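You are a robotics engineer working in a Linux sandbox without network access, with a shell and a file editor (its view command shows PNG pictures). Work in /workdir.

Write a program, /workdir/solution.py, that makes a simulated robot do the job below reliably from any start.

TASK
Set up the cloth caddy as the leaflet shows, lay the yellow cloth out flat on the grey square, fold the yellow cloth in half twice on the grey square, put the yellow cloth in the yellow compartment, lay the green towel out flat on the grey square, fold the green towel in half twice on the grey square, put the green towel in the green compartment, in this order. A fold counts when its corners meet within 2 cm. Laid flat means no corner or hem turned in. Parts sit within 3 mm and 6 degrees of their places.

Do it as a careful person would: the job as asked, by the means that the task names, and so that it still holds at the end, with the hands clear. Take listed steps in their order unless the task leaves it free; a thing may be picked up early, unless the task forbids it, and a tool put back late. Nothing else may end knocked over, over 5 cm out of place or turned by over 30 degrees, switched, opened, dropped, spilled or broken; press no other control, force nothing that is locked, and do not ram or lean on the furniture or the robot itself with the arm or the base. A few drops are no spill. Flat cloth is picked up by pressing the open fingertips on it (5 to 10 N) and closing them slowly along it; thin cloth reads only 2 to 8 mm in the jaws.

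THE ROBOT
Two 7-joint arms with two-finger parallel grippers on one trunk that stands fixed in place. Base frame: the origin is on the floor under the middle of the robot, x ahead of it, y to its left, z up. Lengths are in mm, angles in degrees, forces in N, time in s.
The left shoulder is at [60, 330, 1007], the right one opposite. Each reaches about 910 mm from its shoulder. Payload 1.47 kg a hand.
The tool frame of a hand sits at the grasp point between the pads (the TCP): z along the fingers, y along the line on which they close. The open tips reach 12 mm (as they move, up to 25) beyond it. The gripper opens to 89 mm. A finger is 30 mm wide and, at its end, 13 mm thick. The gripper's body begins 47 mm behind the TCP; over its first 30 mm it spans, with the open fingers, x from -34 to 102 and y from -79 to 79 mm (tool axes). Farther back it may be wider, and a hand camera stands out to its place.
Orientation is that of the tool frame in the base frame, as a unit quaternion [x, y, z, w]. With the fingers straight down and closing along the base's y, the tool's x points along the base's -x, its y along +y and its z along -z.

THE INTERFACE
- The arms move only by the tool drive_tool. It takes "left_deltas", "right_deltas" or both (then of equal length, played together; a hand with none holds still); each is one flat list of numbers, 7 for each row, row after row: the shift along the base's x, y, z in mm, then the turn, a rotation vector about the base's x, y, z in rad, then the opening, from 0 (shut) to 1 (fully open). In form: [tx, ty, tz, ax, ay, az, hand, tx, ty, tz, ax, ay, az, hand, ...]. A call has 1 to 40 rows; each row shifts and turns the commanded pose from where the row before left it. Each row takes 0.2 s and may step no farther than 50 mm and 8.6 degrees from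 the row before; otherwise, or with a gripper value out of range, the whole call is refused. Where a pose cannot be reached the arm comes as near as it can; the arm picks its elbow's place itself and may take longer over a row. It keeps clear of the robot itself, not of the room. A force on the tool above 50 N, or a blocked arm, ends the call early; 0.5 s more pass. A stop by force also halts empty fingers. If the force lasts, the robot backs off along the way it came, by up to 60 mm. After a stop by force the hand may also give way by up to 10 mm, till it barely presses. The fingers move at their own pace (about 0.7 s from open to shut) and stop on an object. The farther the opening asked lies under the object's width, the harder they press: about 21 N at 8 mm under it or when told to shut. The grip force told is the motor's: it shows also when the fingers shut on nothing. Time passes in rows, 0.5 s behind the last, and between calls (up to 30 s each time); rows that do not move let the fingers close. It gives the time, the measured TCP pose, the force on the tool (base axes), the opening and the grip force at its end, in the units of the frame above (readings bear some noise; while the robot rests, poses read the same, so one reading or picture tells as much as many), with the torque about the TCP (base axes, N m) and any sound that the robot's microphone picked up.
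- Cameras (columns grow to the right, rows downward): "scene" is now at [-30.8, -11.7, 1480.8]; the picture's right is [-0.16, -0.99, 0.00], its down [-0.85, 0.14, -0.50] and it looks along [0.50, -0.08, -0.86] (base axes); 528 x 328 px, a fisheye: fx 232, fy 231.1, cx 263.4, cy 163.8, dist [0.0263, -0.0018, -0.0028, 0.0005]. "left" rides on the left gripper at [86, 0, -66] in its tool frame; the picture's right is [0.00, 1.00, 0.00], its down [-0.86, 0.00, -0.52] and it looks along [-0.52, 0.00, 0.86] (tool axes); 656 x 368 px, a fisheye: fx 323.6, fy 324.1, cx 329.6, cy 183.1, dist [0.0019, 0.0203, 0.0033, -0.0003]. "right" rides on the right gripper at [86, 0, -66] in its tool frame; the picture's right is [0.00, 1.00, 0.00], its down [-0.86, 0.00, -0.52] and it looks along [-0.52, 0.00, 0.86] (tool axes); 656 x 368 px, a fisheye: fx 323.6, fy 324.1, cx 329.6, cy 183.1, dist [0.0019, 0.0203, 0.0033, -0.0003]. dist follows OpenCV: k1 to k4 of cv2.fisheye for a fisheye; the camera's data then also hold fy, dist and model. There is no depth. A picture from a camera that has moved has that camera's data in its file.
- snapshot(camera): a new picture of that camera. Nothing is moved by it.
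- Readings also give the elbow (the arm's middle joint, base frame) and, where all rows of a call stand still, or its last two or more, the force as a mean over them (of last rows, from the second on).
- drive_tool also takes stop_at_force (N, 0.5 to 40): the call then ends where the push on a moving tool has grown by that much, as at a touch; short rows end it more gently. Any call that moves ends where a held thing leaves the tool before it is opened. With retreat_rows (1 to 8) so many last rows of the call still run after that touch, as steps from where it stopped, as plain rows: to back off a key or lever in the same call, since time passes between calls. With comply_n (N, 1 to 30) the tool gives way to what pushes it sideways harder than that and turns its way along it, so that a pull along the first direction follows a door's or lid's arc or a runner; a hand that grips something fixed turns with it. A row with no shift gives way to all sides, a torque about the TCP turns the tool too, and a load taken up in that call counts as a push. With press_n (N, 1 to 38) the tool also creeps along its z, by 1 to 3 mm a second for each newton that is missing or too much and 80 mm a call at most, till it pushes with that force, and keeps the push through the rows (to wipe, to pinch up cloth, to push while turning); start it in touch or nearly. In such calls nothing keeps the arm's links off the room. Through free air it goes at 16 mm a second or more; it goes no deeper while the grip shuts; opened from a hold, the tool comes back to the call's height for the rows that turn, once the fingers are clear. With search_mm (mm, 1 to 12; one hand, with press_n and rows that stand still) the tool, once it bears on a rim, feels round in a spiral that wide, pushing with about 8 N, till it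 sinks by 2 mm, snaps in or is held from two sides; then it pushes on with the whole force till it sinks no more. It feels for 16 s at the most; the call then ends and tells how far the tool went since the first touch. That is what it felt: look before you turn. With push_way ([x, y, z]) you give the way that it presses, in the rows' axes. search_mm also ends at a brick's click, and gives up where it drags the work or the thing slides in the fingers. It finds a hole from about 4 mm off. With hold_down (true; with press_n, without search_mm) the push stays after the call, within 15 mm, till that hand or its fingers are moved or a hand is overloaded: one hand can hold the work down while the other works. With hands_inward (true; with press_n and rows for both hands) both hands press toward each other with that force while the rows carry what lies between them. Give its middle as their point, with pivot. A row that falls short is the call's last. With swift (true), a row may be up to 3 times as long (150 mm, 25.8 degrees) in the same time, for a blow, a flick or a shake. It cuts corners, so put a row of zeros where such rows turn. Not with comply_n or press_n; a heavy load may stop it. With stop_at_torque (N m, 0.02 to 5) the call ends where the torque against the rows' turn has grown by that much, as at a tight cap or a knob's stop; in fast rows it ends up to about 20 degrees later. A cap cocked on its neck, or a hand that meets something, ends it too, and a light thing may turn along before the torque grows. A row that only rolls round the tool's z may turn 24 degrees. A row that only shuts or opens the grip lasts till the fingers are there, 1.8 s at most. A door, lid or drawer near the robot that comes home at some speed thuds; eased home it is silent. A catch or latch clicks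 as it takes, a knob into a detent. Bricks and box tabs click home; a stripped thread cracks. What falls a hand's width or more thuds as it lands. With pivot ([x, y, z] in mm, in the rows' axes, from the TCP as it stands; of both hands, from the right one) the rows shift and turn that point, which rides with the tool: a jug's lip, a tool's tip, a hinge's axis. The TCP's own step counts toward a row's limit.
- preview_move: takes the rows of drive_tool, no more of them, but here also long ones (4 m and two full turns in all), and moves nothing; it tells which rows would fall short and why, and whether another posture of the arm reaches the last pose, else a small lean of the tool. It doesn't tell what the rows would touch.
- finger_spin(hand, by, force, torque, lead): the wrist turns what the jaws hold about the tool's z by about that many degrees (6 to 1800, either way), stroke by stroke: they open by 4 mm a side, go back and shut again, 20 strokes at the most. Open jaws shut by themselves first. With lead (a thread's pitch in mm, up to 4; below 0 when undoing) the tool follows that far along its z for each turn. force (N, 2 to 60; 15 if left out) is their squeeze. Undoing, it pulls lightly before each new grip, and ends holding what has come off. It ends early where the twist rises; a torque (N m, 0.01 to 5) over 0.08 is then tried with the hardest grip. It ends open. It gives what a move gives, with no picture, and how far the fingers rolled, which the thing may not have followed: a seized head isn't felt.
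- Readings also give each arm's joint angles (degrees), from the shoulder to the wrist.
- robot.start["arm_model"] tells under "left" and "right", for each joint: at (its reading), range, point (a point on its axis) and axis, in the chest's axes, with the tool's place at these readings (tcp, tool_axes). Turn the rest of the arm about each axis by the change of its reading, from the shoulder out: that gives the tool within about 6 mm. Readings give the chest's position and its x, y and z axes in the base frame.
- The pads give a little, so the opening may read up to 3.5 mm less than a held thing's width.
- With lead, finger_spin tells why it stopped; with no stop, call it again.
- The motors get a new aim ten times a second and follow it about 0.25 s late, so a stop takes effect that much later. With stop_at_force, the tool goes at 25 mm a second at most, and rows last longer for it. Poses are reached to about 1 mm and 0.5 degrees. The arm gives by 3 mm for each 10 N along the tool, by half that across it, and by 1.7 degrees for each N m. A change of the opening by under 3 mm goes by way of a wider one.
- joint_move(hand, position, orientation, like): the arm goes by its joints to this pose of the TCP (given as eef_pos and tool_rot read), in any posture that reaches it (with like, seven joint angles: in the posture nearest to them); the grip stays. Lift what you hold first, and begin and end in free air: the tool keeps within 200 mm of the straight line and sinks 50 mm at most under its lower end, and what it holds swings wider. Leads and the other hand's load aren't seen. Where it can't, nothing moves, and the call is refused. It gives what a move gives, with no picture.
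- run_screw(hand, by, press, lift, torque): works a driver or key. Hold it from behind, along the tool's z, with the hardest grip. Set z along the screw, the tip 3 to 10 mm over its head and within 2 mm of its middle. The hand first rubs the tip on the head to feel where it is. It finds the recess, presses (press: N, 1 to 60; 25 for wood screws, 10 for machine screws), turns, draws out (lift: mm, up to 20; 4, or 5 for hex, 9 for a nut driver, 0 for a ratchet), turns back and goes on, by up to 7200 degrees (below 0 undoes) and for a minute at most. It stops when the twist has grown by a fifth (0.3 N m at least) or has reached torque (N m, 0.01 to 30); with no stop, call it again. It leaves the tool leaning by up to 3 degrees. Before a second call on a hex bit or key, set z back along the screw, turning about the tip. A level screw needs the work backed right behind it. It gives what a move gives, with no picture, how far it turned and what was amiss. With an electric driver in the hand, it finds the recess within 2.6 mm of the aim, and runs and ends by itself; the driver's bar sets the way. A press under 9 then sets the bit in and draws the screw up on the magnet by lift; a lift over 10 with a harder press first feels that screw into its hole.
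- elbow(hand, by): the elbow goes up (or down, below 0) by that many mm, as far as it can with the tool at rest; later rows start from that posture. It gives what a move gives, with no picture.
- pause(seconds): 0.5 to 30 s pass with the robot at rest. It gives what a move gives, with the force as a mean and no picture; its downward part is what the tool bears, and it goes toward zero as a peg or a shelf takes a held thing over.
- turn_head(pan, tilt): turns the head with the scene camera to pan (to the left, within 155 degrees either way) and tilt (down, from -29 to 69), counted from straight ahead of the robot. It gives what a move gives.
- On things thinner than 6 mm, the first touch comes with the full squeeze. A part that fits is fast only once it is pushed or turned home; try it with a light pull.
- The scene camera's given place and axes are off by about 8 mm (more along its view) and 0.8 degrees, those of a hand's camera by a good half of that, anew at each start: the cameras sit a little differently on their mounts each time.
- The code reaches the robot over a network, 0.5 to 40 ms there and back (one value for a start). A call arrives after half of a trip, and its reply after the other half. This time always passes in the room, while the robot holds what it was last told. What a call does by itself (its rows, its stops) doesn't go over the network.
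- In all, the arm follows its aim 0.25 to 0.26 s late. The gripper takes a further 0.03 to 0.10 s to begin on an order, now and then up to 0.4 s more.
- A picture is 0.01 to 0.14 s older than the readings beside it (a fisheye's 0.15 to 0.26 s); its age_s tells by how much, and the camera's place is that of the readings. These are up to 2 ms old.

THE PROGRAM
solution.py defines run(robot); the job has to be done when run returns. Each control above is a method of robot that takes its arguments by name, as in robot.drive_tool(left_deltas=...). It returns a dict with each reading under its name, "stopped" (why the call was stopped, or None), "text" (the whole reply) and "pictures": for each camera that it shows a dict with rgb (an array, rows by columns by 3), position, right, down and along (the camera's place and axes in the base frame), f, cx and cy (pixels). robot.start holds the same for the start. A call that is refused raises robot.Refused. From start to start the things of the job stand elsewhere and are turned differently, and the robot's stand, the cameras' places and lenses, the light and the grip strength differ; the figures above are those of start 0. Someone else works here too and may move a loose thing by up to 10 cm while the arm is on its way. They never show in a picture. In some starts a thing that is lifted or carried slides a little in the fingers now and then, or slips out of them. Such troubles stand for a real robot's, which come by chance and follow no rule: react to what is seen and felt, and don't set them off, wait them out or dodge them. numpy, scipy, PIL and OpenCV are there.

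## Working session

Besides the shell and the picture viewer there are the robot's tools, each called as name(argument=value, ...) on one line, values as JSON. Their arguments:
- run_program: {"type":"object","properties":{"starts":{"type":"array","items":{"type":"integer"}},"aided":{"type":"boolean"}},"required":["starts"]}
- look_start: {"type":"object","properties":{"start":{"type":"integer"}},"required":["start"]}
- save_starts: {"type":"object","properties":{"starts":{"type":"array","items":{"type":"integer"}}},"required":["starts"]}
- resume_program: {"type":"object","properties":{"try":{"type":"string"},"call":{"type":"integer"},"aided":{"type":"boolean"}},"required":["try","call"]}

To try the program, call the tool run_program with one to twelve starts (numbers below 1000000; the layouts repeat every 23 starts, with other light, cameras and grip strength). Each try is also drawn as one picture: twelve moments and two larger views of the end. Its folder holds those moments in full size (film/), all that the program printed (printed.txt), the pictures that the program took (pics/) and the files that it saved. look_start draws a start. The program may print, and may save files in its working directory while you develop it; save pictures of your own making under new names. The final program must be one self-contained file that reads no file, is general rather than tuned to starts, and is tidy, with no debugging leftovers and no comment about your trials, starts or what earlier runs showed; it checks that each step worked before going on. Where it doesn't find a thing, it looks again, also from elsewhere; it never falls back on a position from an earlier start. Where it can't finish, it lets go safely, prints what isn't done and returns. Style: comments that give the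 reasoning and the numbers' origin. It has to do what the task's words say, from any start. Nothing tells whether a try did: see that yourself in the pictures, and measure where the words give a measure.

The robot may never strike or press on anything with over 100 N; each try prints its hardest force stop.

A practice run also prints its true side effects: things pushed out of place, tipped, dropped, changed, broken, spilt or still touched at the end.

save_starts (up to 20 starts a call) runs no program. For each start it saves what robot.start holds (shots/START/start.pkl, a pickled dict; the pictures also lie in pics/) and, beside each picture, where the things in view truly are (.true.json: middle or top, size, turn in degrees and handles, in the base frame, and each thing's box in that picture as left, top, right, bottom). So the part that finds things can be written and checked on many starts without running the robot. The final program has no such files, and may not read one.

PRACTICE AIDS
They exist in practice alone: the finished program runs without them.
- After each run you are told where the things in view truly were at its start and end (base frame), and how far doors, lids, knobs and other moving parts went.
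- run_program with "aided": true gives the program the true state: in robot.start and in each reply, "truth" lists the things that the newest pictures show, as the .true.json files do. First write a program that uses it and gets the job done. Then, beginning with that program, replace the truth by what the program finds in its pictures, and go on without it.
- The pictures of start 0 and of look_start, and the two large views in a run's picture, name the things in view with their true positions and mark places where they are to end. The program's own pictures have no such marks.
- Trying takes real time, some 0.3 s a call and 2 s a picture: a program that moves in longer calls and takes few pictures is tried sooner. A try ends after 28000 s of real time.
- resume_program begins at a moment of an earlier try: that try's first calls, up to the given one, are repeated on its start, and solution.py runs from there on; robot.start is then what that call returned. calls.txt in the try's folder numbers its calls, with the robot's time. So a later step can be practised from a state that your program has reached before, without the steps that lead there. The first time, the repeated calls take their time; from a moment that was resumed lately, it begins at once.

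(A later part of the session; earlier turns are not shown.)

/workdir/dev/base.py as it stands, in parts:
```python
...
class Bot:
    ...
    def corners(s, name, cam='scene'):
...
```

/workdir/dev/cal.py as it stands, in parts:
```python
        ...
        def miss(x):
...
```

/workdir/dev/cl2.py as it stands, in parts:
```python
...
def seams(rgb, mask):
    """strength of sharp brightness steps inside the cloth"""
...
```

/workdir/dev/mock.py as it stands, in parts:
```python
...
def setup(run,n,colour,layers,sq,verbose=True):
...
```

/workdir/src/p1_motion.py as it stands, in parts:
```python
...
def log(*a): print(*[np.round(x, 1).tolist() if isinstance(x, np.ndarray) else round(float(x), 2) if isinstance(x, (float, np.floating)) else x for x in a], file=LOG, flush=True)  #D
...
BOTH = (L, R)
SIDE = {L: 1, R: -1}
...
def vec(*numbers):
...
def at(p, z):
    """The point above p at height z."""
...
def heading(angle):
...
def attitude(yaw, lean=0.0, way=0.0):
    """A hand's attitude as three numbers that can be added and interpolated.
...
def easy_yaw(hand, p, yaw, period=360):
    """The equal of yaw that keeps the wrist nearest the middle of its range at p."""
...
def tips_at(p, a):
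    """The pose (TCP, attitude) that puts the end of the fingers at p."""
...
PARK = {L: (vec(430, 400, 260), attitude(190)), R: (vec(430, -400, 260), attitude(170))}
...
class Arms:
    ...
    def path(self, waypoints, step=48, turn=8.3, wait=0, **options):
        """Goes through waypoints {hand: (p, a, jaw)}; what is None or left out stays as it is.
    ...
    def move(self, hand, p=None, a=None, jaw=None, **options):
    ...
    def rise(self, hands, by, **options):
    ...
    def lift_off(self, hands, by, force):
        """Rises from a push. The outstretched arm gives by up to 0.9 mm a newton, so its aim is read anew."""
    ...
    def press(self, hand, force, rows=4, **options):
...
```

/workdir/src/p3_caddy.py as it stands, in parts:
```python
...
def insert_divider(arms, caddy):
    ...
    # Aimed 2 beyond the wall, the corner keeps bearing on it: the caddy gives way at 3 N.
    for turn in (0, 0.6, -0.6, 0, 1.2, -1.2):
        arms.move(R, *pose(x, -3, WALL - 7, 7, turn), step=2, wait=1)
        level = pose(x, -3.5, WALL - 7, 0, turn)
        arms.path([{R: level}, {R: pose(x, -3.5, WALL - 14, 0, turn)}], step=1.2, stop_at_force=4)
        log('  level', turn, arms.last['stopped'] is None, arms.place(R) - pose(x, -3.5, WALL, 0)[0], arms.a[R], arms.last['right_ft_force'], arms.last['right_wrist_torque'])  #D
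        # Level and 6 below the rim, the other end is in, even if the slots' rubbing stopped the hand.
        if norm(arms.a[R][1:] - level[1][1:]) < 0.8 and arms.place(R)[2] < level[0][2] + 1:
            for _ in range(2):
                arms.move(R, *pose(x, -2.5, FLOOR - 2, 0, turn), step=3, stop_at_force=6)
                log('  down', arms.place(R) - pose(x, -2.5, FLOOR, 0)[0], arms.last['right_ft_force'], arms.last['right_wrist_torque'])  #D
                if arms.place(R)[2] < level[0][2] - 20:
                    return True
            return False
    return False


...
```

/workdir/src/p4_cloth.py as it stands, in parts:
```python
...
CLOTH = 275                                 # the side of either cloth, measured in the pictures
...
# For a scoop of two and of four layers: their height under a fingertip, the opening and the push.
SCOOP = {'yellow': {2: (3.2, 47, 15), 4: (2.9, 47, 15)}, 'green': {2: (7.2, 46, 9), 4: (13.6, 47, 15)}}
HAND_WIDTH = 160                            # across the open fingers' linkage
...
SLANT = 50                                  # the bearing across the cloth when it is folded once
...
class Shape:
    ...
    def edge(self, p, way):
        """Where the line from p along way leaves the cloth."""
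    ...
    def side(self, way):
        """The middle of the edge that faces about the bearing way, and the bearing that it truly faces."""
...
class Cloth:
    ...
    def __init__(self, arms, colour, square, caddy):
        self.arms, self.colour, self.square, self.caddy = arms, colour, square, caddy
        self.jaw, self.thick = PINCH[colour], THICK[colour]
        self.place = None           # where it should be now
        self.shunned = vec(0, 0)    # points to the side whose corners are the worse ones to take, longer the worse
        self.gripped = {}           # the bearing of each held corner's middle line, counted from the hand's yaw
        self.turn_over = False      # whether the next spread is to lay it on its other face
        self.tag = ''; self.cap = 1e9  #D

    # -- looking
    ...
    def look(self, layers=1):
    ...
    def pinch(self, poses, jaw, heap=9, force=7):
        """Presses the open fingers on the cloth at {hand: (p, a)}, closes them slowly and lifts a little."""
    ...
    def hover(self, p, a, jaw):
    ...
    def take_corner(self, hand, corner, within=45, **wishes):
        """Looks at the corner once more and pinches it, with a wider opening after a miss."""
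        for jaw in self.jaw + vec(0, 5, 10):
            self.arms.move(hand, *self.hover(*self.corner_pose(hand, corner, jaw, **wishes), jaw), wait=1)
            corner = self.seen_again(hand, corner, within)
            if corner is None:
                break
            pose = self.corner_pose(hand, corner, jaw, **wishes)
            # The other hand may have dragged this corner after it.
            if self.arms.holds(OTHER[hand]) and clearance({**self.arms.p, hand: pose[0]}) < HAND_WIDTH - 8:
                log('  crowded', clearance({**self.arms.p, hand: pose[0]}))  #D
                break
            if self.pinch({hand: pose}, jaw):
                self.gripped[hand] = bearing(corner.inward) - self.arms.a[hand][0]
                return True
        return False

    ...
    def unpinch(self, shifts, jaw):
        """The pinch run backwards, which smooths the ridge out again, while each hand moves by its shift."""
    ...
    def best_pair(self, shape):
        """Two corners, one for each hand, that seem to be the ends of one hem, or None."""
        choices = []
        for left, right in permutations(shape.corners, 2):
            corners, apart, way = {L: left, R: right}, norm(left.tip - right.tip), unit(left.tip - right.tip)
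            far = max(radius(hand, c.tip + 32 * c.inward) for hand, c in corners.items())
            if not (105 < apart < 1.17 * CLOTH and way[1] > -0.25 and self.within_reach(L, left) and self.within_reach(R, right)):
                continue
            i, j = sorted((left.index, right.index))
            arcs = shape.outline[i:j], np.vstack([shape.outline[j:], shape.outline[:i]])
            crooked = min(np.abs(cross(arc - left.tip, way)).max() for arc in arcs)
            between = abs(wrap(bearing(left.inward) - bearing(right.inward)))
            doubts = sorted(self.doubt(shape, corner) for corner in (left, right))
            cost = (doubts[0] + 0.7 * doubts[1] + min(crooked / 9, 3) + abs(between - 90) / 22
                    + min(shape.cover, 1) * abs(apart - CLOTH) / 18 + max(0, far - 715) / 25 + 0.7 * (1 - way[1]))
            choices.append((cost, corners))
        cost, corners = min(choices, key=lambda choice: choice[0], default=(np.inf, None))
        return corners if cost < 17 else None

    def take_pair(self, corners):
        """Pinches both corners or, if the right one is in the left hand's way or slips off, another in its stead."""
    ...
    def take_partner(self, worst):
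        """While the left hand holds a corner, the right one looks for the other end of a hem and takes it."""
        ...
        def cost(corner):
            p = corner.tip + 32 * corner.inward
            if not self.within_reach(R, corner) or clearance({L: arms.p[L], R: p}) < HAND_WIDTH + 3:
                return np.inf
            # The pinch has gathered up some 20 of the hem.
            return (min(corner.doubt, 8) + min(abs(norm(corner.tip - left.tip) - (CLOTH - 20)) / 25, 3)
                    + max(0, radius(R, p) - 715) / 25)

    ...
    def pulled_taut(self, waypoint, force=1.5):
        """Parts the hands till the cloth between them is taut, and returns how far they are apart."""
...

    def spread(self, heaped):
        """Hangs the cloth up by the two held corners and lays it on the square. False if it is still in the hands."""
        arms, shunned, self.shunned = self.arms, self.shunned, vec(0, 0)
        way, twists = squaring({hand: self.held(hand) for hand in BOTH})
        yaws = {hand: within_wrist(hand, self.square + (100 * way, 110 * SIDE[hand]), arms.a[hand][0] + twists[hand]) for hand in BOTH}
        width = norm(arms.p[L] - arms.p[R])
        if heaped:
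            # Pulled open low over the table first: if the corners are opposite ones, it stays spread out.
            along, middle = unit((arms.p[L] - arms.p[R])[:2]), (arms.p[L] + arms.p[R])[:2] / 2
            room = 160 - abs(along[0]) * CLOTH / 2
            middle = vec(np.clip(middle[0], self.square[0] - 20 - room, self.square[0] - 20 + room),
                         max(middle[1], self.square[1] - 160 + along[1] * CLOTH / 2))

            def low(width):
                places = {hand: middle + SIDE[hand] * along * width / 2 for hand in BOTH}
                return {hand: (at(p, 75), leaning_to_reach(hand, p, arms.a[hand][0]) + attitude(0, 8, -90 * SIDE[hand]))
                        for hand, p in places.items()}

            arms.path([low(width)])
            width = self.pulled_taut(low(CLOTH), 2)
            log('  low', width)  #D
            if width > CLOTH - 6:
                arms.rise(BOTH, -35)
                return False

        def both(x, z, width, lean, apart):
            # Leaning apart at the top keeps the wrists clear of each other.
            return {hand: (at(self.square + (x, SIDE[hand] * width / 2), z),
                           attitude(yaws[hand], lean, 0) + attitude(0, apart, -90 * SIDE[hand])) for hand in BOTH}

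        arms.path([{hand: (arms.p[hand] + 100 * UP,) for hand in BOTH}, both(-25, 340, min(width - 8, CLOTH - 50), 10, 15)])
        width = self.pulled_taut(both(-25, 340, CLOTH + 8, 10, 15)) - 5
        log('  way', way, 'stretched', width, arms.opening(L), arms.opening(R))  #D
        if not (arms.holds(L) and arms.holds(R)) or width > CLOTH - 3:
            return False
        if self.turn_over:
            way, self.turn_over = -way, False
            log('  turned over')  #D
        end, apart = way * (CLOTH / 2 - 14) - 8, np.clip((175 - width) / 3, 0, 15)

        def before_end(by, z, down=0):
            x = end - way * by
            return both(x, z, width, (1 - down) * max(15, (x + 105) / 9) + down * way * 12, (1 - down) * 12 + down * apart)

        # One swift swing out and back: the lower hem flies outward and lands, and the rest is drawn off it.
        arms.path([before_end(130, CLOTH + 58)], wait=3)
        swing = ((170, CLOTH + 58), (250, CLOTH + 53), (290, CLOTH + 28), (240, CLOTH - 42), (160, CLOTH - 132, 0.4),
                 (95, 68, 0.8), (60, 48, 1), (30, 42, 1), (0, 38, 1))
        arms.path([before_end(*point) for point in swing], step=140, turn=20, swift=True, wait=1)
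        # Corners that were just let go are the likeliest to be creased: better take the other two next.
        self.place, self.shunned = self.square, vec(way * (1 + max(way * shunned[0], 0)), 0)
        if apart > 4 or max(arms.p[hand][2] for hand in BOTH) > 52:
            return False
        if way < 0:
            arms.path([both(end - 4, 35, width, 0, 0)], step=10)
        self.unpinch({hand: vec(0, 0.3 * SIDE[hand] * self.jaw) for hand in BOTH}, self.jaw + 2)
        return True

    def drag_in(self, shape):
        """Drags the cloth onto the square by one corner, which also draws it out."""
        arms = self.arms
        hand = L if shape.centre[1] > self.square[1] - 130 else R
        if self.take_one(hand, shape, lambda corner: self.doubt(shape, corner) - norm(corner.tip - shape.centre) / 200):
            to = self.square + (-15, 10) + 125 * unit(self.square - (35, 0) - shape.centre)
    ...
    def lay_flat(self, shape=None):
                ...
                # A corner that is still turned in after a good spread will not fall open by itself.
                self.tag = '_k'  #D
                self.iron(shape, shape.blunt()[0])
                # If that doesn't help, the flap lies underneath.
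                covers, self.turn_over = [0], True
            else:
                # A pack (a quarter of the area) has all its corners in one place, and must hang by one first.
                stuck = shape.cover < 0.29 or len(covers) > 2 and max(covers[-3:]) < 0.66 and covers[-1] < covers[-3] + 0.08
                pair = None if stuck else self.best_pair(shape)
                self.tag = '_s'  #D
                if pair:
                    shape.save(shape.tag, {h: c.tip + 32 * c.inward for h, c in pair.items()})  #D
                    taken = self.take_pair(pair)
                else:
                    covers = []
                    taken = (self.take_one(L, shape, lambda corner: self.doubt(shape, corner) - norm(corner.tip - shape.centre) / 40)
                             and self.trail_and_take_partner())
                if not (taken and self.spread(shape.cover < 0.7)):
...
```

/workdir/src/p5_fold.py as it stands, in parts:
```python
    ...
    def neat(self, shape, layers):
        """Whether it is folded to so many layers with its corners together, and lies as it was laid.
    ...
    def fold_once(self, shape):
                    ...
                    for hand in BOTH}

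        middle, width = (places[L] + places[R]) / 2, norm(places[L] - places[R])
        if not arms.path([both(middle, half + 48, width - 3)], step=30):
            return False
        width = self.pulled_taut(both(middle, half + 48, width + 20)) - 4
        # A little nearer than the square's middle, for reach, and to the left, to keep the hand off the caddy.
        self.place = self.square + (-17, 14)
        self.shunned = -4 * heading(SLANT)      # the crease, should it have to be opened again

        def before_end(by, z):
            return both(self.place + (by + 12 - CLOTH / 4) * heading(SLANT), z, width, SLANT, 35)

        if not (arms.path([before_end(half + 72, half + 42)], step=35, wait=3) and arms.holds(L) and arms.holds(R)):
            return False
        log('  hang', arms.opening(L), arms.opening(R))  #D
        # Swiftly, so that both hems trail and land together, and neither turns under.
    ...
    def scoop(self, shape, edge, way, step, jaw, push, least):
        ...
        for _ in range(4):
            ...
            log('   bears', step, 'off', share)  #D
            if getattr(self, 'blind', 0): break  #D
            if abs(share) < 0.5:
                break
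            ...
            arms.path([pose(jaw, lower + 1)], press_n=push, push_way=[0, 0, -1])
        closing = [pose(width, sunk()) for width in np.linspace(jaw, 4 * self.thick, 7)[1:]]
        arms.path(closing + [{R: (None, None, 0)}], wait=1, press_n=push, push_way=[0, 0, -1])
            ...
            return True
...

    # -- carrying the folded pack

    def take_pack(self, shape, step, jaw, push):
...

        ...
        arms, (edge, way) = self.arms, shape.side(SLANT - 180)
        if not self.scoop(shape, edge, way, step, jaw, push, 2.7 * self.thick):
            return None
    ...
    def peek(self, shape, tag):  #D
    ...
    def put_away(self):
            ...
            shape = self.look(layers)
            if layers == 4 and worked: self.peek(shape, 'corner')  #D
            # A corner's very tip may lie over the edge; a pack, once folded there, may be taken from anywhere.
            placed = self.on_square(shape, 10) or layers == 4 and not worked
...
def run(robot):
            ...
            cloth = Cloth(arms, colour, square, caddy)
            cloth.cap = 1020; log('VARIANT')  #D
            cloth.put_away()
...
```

```bash
cd /workdir/src; python3 - <<'E'
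s=open('p4_cloth.py').read()
def rep(a,b):
    global s
    assert s.count(a)==1,(s.count(a),a); s=s.replace(a,b)
rep("'green': {2: (7.2, 46, 9), 4: (13.6, 47, 15)}}","'green': {2: (7.2, 46, 9), 4: (9.5, 59, 23)}}")
rep('''        self.turn_over = False      # whether the next spread is to lay it on its other face
''','''        self.turn_over = False      # whether the next spread is to lay it on its other face
        self.doubled = False        # whether its corners are likely to lie on one another
''')
rep('''        """Looks at the corner once more and pinches it, with a wider opening after a miss."""
        for jaw in self.jaw + vec(0, 5, 10):
''','''        """Looks at the corner once more and pinches it, with a wider opening after a miss.

        Of corners that lie on one another, a light pinch gathers only the top one.
        """
        for jaw, force in [(self.jaw - 4, 2.5)] * self.doubled + [(self.jaw + more, 7) for more in (0, 5, 10)]:
''')
rep("            if self.pinch({hand: pose}, jaw):\n","            if self.pinch({hand: pose}, jaw, force=force):\n")
rep('''        """Two corners, one for each hand, that seem to be the ends of one hem, or None."""''','''        """Two corners, one for each hand, that seem to be the ends of one hem or else of a diagonal; or None."""''')
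rep("105 < apart < 1.17 * CLOTH and way[1]","apart > 105 and way[1]")
rep('''            cost = (doubts[0] + 0.7 * doubts[1] + min(crooked / 9, 3) + abs(between - 90) / 22
                    + min(shape.cover, 1) * abs(apart - CLOTH) / 18 + max(0, far - 715) / 25 + 0.7 * (1 - way[1]))
''','''            hem = min(crooked / 9, 3) + abs(between - 90) / 22 + min(shape.cover, 1) * abs(apart - CLOTH) / 18
            cost = (doubts[0] + 0.7 * doubts[1] + (hem if apart < 1.17 * CLOTH else 10.5)
                    + max(0, far - 715) / 25 + 0.7 * (1 - way[1]))
''')
rep("(CLOTH - 20)) / 25, 3)","(CLOTH - 20)) / 22, 4.2)")
rep('''    def spread(self, heaped):
        """Hangs the cloth up by the two held corners and lays it on the square. False if it is still in the hands."""
''','''    def spread(self, heaped, again=False):
        """Hangs the cloth up by the two held corners and lays it on the square. False if it is still in the hands."""
''')
rep("            # Pulled open low over the table first: if the corners are opposite ones, it stays spread out.\n","            # Pulled open low over the table first, so that it doesn't hang twisted.\n")
rep('''            log('  low', width)  #D
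            if width > CLOTH - 6:
                arms.rise(BOTH, -35)
                return False

        def both(x, z, width, lean, apart):
            # Leaning apart at the top keeps the wrists clear of each other.
            return {hand: (at(self.square + (x, SIDE[hand] * width / 2), z),
''','''            log('  low', width)  #D

        def both(x, z, width, lean, apart, y=0):
            # Leaning apart at the top keeps the wrists clear of each other.
            return {hand: (at(self.square + (x, y + SIDE[hand] * width / 2), z),
''')
rep('''        width = self.pulled_taut(both(-25, 340, CLOTH + 8, 10, 15)) - 5
''','''        width = self.pulled_taut(both(-25, 340, 1.3 * CLOTH, 10, 15)) - 5
''')
rep("or width > CLOTH - 3:\n","or width > 1.3 * CLOTH - 10:\n")
rep('''        end, apart = way * (CLOTH / 2 - 14) - 8, np.clip((175 - width) / 3, 0, 15)
''','''        # The right hand stays within 125 of the square's middle, clear of the caddy.
        end, apart, y = way * (CLOTH / 2 - 14) - 8, np.clip((175 - width) / 3, 0, 15), max(0, width / 2 - 125)
''')
rep("(1 - down) * 12 + down * apart)\n","(1 - down) * 12 + down * apart, y)\n")
rep('''        if way < 0:
            arms.path([both(end - 4, 35, width, 0, 0)], step=10)
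''','''        if way < 0:
            arms.path([both(end - 4, 35, width, 0, 0, y)], step=10)
        if width > 0.95 * CLOTH and not again:
            # These were opposite corners. It lies as a triangle, whose tip is the left corner's neighbour.
            log('  triangle')  #D
            self.doubled = True
            self.unpinch({R: vec(0, 0)}, self.jaw + 2)
            arms.move(L, arms.p[L] + (0, 8, 5), arms.a[L] + attitude(0, 20, -90))
            return self.take_partner(20) and self.spread(False, again=True)
''')
rep('''                pair = None if stuck else self.best_pair(shape)
''','''                self.doubled = (self.doubled or stuck) and shape.cover < 0.75
                pair = None if stuck else self.best_pair(shape)
''')
open('p4_cloth.py','w').write(s)

s=open('p5_fold.py').read()
rep('''        self.shunned = -4 * heading(SLANT)      # the crease, should it have to be opened again
''','''        # Should it have to be opened again, then not by the crease.
        self.shunned, self.doubled = -4 * heading(SLANT), True
''')
rep("            if getattr(self, 'blind', 0): break  #D\n","")
rep("np.linspace(jaw, 4 * self.thick, 7)[1:]]","np.linspace(jaw, 4 * self.thick, 7 + 2 * (push > 20))[1:]]")
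rep("push, 2.7 * self.thick)","push, 2.85 * self.thick)")
rep('''    # -- carrying the folded pack
''','''    def smooth(self, shape):
        """A top layer that has stayed short of the pack's loose end is drawn out. A light touch leaves the others."""
        arms, (edge, way) = self.arms, shape.side(SLANT + 90)
        short = (edge - shape.seams) @ heading(way)
        hem = (shape.depths > 18) & (short < 45)
        if hem.sum() < 20:
            return False
        short = np.median(short[hem])
        p = shape.edge(shape.seams[hem].mean(0), heading(way)) - (short + 22) * heading(way)
        a = attitude(easy_yaw(R, p, way + 90, 180))
        log('  smooth', hem.sum(), short, p)  #D
        arms.path([{R: self.hover(p, a, 0), L: PARK[L]}, {R: tips_at(at(p, 4 * self.thick + 12), a)}])
        arms.move(R, *tips_at(at(p, 0), a), step=3, stop_at_force=2)
        arms.press(R, 3, 3)
        arms.move(R, arms.p[R] + (short - 4) * at(heading(way), 0), step=4, press_n=3, push_way=[0, 0, -1])
        arms.lift_off([R], 60, 3)
        return True

    # -- carrying the folded pack
''')
rep('''            if layers == 4 and worked: self.peek(shape, 'corner')  #D
''','''            for _ in range(2):
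                if layers == 4 and worked and not self.neat(shape, 4) and self.smooth(shape):
                    self.tag = 'smooth'  #D
                    shape = self.look(4)
            if layers == 4 and worked: self.peek(shape, 'corner')  #D
''')
rep("cloth.cap = 1020;","cloth.cap = 1150;")
open('p5_fold.py','w').write(s)
E
../dev/mk.sh p1_motion.py p2_vision.py p3_caddy.py p4_cloth.py p5_fold.py
cat > ../dev/t27.py <<'E'
import sys; sys.path.insert(0,'/workdir/dev')
from mock import *
for run,n,sq in (('032_start129',33,-55),('032_start132',30,45),('032_start126',31,-105)):
    c,sh=setup(run,n,'green',4,(605,sq),True); sh.tag=''; print(run,sh.side(SLANT+90),c.neat(sh,4),c.smooth(sh))
print('--- diagonal')
c,sh=setup('032_start125',24,'green',1,(605,-55),True); sh.tag=''; print({h:x.tip for h,x in c.best_pair(sh).items()})
pair={L:max(sh.corners,key=lambda x:x.tip[1]),R:min(sh.corners,key=lambda x:x.tip[1])}; c.seen_again=lambda h,k,w:k
c.take_pair(pair); pt=c.pulled_taut
def f(w,force=1.5): pt(w,force); return 305
c.pulled_taut=f; c.take_partner=lambda w:False
c.spread(True)
E
python3 ../dev/t27.py | cut -c1-160; cat /tmp/mock/log.txt | grep smooth
```

```text
left 12 [430. 400. 260.] tips [430. 400. 236.] [190.  -0.  -0.] 89 {} wrist 377
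right 12 [513.  28.  54.] tips [513.  28.  30.] [230.  -0.   0.] 0 {} wrist 578
right 10 [513.  28.  24.] tips [513.  28.   0.] [230.  -0.   0.] 0 {'stop_at_force': 2} wrist 578
right 3 [513.  28.  24.] tips [513.  28.   0.] [230.  -0.   0.] 0 {'press_n': 3, 'push_way': [0, 0, -1]} wrist 578
right 7 [494.  44.  24.] tips [494.  44.   0.] [230.  -0.   0.] 0 {'press_n': 3, 'push_way': [0, 0, -1]} wrist 573
right 3 [494.  44.  87.] tips [494.  44.  63.] [230.  -0.   0.] 0 {} wrist 573
032_start129 (array([481.81855075,  69.74169281]), 140.16094941994186) False True
left 14 [430. 400. 260.] tips [430. 400. 236.] [190.   0.  -0.] 89 {} wrist 377
right 14 [527. 121.  54.] tips [527. 121.  30.] [236.   0.   0.] 0 {} wrist 649
right 10 [527. 121.  24.] tips [527. 121.   0.] [236.   0.   0.] 0 {'stop_at_force': 2} wrist 649
right 3 [527. 121.  24.] tips [527. 121.   0.] [236.   0.   0.] 0 {'press_n': 3, 'push_way': [0, 0, -1]} wrist 649
right 8 [502. 138.  24.] tips [502. 138.   0.] [236.   0.   0.] 0 {'press_n': 3, 'push_way': [0, 0, -1]} wrist 644
right 3 [502. 138.  87.] tips [502. 138.  63.] [236.   0.   0.] 0 {} wrist 644
032_start132 (array([482.47136184, 154.83245541]), 145.59494563932287) False True
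left 10 [430. 400. 260.] tips [430. 400. 236.] [190.   0.   0.] 89 {} wrist 377
right 10 [521.  -6.  54.] tips [521.  -6.  30.] [231.   0.   0.] 0 {} wrist 564
right 10 [521.  -6.  24.] tips [521.  -6.  -0.] [231.   0.   0.] 0 {'stop_at_force': 2} wrist 564
right 3 [521.  -6.  24.] tips [521.  -6.  -0.] [231.   0.   0.] 0 {'press_n': 3, 'push_way': [0, 0, -1]} wrist 564
right 4 [509.   4.  24.] tips [509.   4.  -0.] [231.   0.   0.] 0 {'press_n': 3, 'push_way': [0, 0, -1]} wrist 559
right 3 [509.   4.  87.] tips [509.   4.  63.] [231.   0.   0.] 0 {} wrist 559
032_start126 (array([487.6153314 ,  18.28841834]), 141.35240563121658) True True
--- diagonal
{'left': array([636.79955486, -14.09494232]), 'right': array([ 468.73688158, -236.12621521])}
left 7 [526. 127. 114.] tips [526. 127.  90.] [224.  -0.  -0.] 54 {} wrist 508
right 7 [ 483. -199.  114.] tips [ 483. -199.   90.] [135.  -0.   0.] 54 {} wrist 443
left 2 [526. 127. 114.] tips [526. 127.  90.] [224.  -0.  -0.] 54 {} wrist 508
left 3 [526. 127.  33.] tips [526. 127.   9.] [224.  -0.  -0.] 54 {} wrist 508
left 1 [526. 127.  24.] tips [526. 127.  -0.] [224.  -0.  -0.] 54 {'stop_at_force': 3} wrist 508
left 6 [526. 127.  24.] tips [526. 127.  -0.] [224.  -0.  -0.] 0 {'press_n': 7, 'push_way': [0, 0, -1]} wrist 508
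left 2 [526. 127.  40.] tips [526. 127.  16.] [224.  -0.  -0.] 0 {} wrist 508
right 2 [ 483. -199.  114.] tips [ 483. -199.   90.] [135.  -0.   0.] 54 {} wrist 443
right 3 [ 483. -199.   33.] tips [ 483. -199.    9.] [135.  -0.   0.] 54 {} wrist 443
right 1 [ 483. -199.   24.] tips [ 483. -199.   -0.] [135.  -0.   0.] 54 {'stop_at_force': 3} wrist 443
right 6 [ 483. -199.   24.] tips [ 483. -199.   -0.] [135.  -0.   0.] 0 {'press_n': 7, 'push_way': [0, 0, -1]} wrist 443
right 2 [ 483. -199.   40.] tips [ 483. -199.   16.] [135.  -0.   0.] 0 {} wrist 443
left 1 [526. 127.  75.] tips [526. 123.  51.] [224.  -0.  -8.] 0 {} wrist 493
right 1 [ 483. -199.   75.] tips [ 483. -196.   51.] [135.  -0.   8.] 0 {} wrist 433
left 1 [522. 100.  75.] tips [522.  97.  51.] [224.   0.  -8.] 0 {'stop_at_force': 2} wrist 500
right 1 [ 487. -173.   75.] tips [ 487. -169.   51.] [135.   0.   8.] 0 {'stop_at_force': 2} wrist 442
left 9 [580.  57. 340.] tips [584.  51. 317.] [181.  10. -15.] 0 {} wrist 510
right 9 [ 580. -168.  340.] tips [ 584. -161.  317.] [180.  10.  15.] 0 {} wrist 478
left 2 [580. 124. 340.] tips [584. 117. 317.] [181.  10. -15.] 0 {'stop_at_force': 1.5} wrist 488
right 2 [ 580. -234.  340.] tips [ 584. -227.  317.] [180.  10.  15.] 0 {'stop_at_force': 1.5} wrist 471
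left 5 [590. 120. 333.] tips [597. 115. 310.] [181.  15. -12.] 0 {} wrist 480
right 5 [ 590. -180.  333.] tips [ 597. -175.  310.] [180.  15.  12.] 0 {} wrist 465
left 10 [720. 120.  38.] tips [726. 120.  14.] [181.  12.  -0.] 0 {'swift': True} wrist 636
right 10 [ 720. -180.   38.] tips [ 726. -180.   14.] [180.  12.   0.] 0 {'swift': True} wrist 619
right 9 [ 720. -180.   38.] tips [ 726. -180.   14.] [180.  12.   0.] 56 {'press_n': 4, 'push_way': [0, 0, -1]} wrist 619
right 4 [ 720. -180.  152.] tips [ 726. -180.  128.] [180.  12.   0.] 56 {} wrist 619
left 3 [720. 128.  43.] tips [725. 120.  21.] [181.  12. -20.] 0 {} wrist 610
  smooth 517 28.89 [513.4, 27.8]
  smooth 484 33.72 [526.8, 120.9]
  smooth 161 19.51 [521.2, -6.0]
```

```bash
cd /workdir; echo "dividers done: $(grep -l 'DIVIDER done' runs/0[23]*/log.txt | wc -l)"; grep -H FAILED runs/0[23]*/log.txt | grep -v cloth | cut -c1-150; echo; grep -H 'left the tool' runs/0[23]*/log.txt | cut -c1-110 | head -30; sed -n 1,416p src/p3_caddy.py | grep -n -e '^def ' -e '^class ' -e 'raise Failed'
```

```text
dividers done: 40
runs/020_start43/log.txt:FAILED the divider was not found standing in its rest
runs/020_start51/log.txt:FAILED the yellow peg is not in its socket
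runs/020_start53/log.txt:FAILED the green peg is not in its socket
runs/028_start17/log.txt:FAILED the divider was not found standing in its rest
runs/028_start51/log.txt:FAILED capped in stow

runs/022_start10/log.txt:   STOP 340 stopped in row 3 (right hand): the held thing left the tool; the commande
runs/022_start10/log.txt:   STOP 347 stopped in row 1 (right hand): the held thing left the tool; the commande
runs/022_start11/log.txt:   STOP 113 stopped in row 1 (left hand): the held thing left the tool; the commanded
runs/023_start4/log.txt:   STOP 90 stopped in row 1 (right hand): the held thing left the tool; the commanded 
runs/023_start6/log.txt:   STOP 45 stopped in row 12 (left hand): the held thing left the tool; the commanded 
runs/024_start10/log.txt:   STOP 42 stopped in row 2 (left hand): the held thing left the tool; the commanded 
runs/025_start0/log.txt:   STOP 44 stopped in row 2 (left hand): the held thing left the tool; the commanded p
runs/025_start6/log.txt:   STOP 45 stopped in row 5 (left hand): the held thing left the tool; the commanded p
runs/026_start6/log.txt:   STOP 45 stopped in row 8 (left hand): the held thing left the tool; the commanded p
runs/027_start0/log.txt:   STOP 45 stopped in row 11 (left hand): the held thing left the tool; the commanded 
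runs/027_start6/log.txt:   STOP 45 stopped in row 9 (left hand): the held thing left the tool; the commanded p
runs/028_start12/log.txt:   STOP 197 stopped in row 3 (left hand): the held thing left the tool; the commanded
runs/029_start8/log.txt:   STOP 280 stopped in row 2 (right hand): the held thing left the tool; the commanded
runs/032_start125/log.txt:   STOP 83 stopped in row 3 (left hand): the held thing left the tool; the commanded
runs/032_start125/log.txt:   STOP 84 stopped in row 1 (left hand): the held thing left the tool; the commanded
16:class Caddy:
35:def spot_caddy(view, near, reach):
49:def fit_caddy(view, caddy):
69:def find_caddy(arms, known=None):
85:    raise Failed('the caddy was not found')
88:def search_views(arms, caddy):
95:def spot_divider(view, caddy):
111:def find_divider(arms, caddy):
122:    raise Failed('the divider was not found standing in its rest')
125:def holding_divider(p, bottom, yaw):
130:def insert_divider(arms, caddy):
169:def take_divider(arms, middle, yaw, bottom):
179:def level_divider(arms, square):
189:def set_divider(arms, caddy, square):
210:    raise Failed('the divider is not in its slots')
213:def peg_outlines(view, colour):
231:def fit_peg(view, pixels, pose, start):
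251:def spot_peg(view, colour, caddy):
272:def upright(axis):
276:def find_peg(arms, colour, caddy, known=None):
291:    raise Failed(f'the {colour} peg was not found')
294:def grip_peg(arms, p, a):
307:def set_down(arms, p, a):
316:def free_ground(square):
321:def lay_peg_on_square(arms, top, axis, square):
338:def stand_peg_up(arms, top, axis, square):
349:def insert_peg(arms, caddy, colour, holding):
376:def carry_peg_to_socket(arms, top, caddy, colour, square):
401:def set_peg(arms, colour, caddy, square):
416:    raise Failed(f'the {colour} peg is not in its socket')
```

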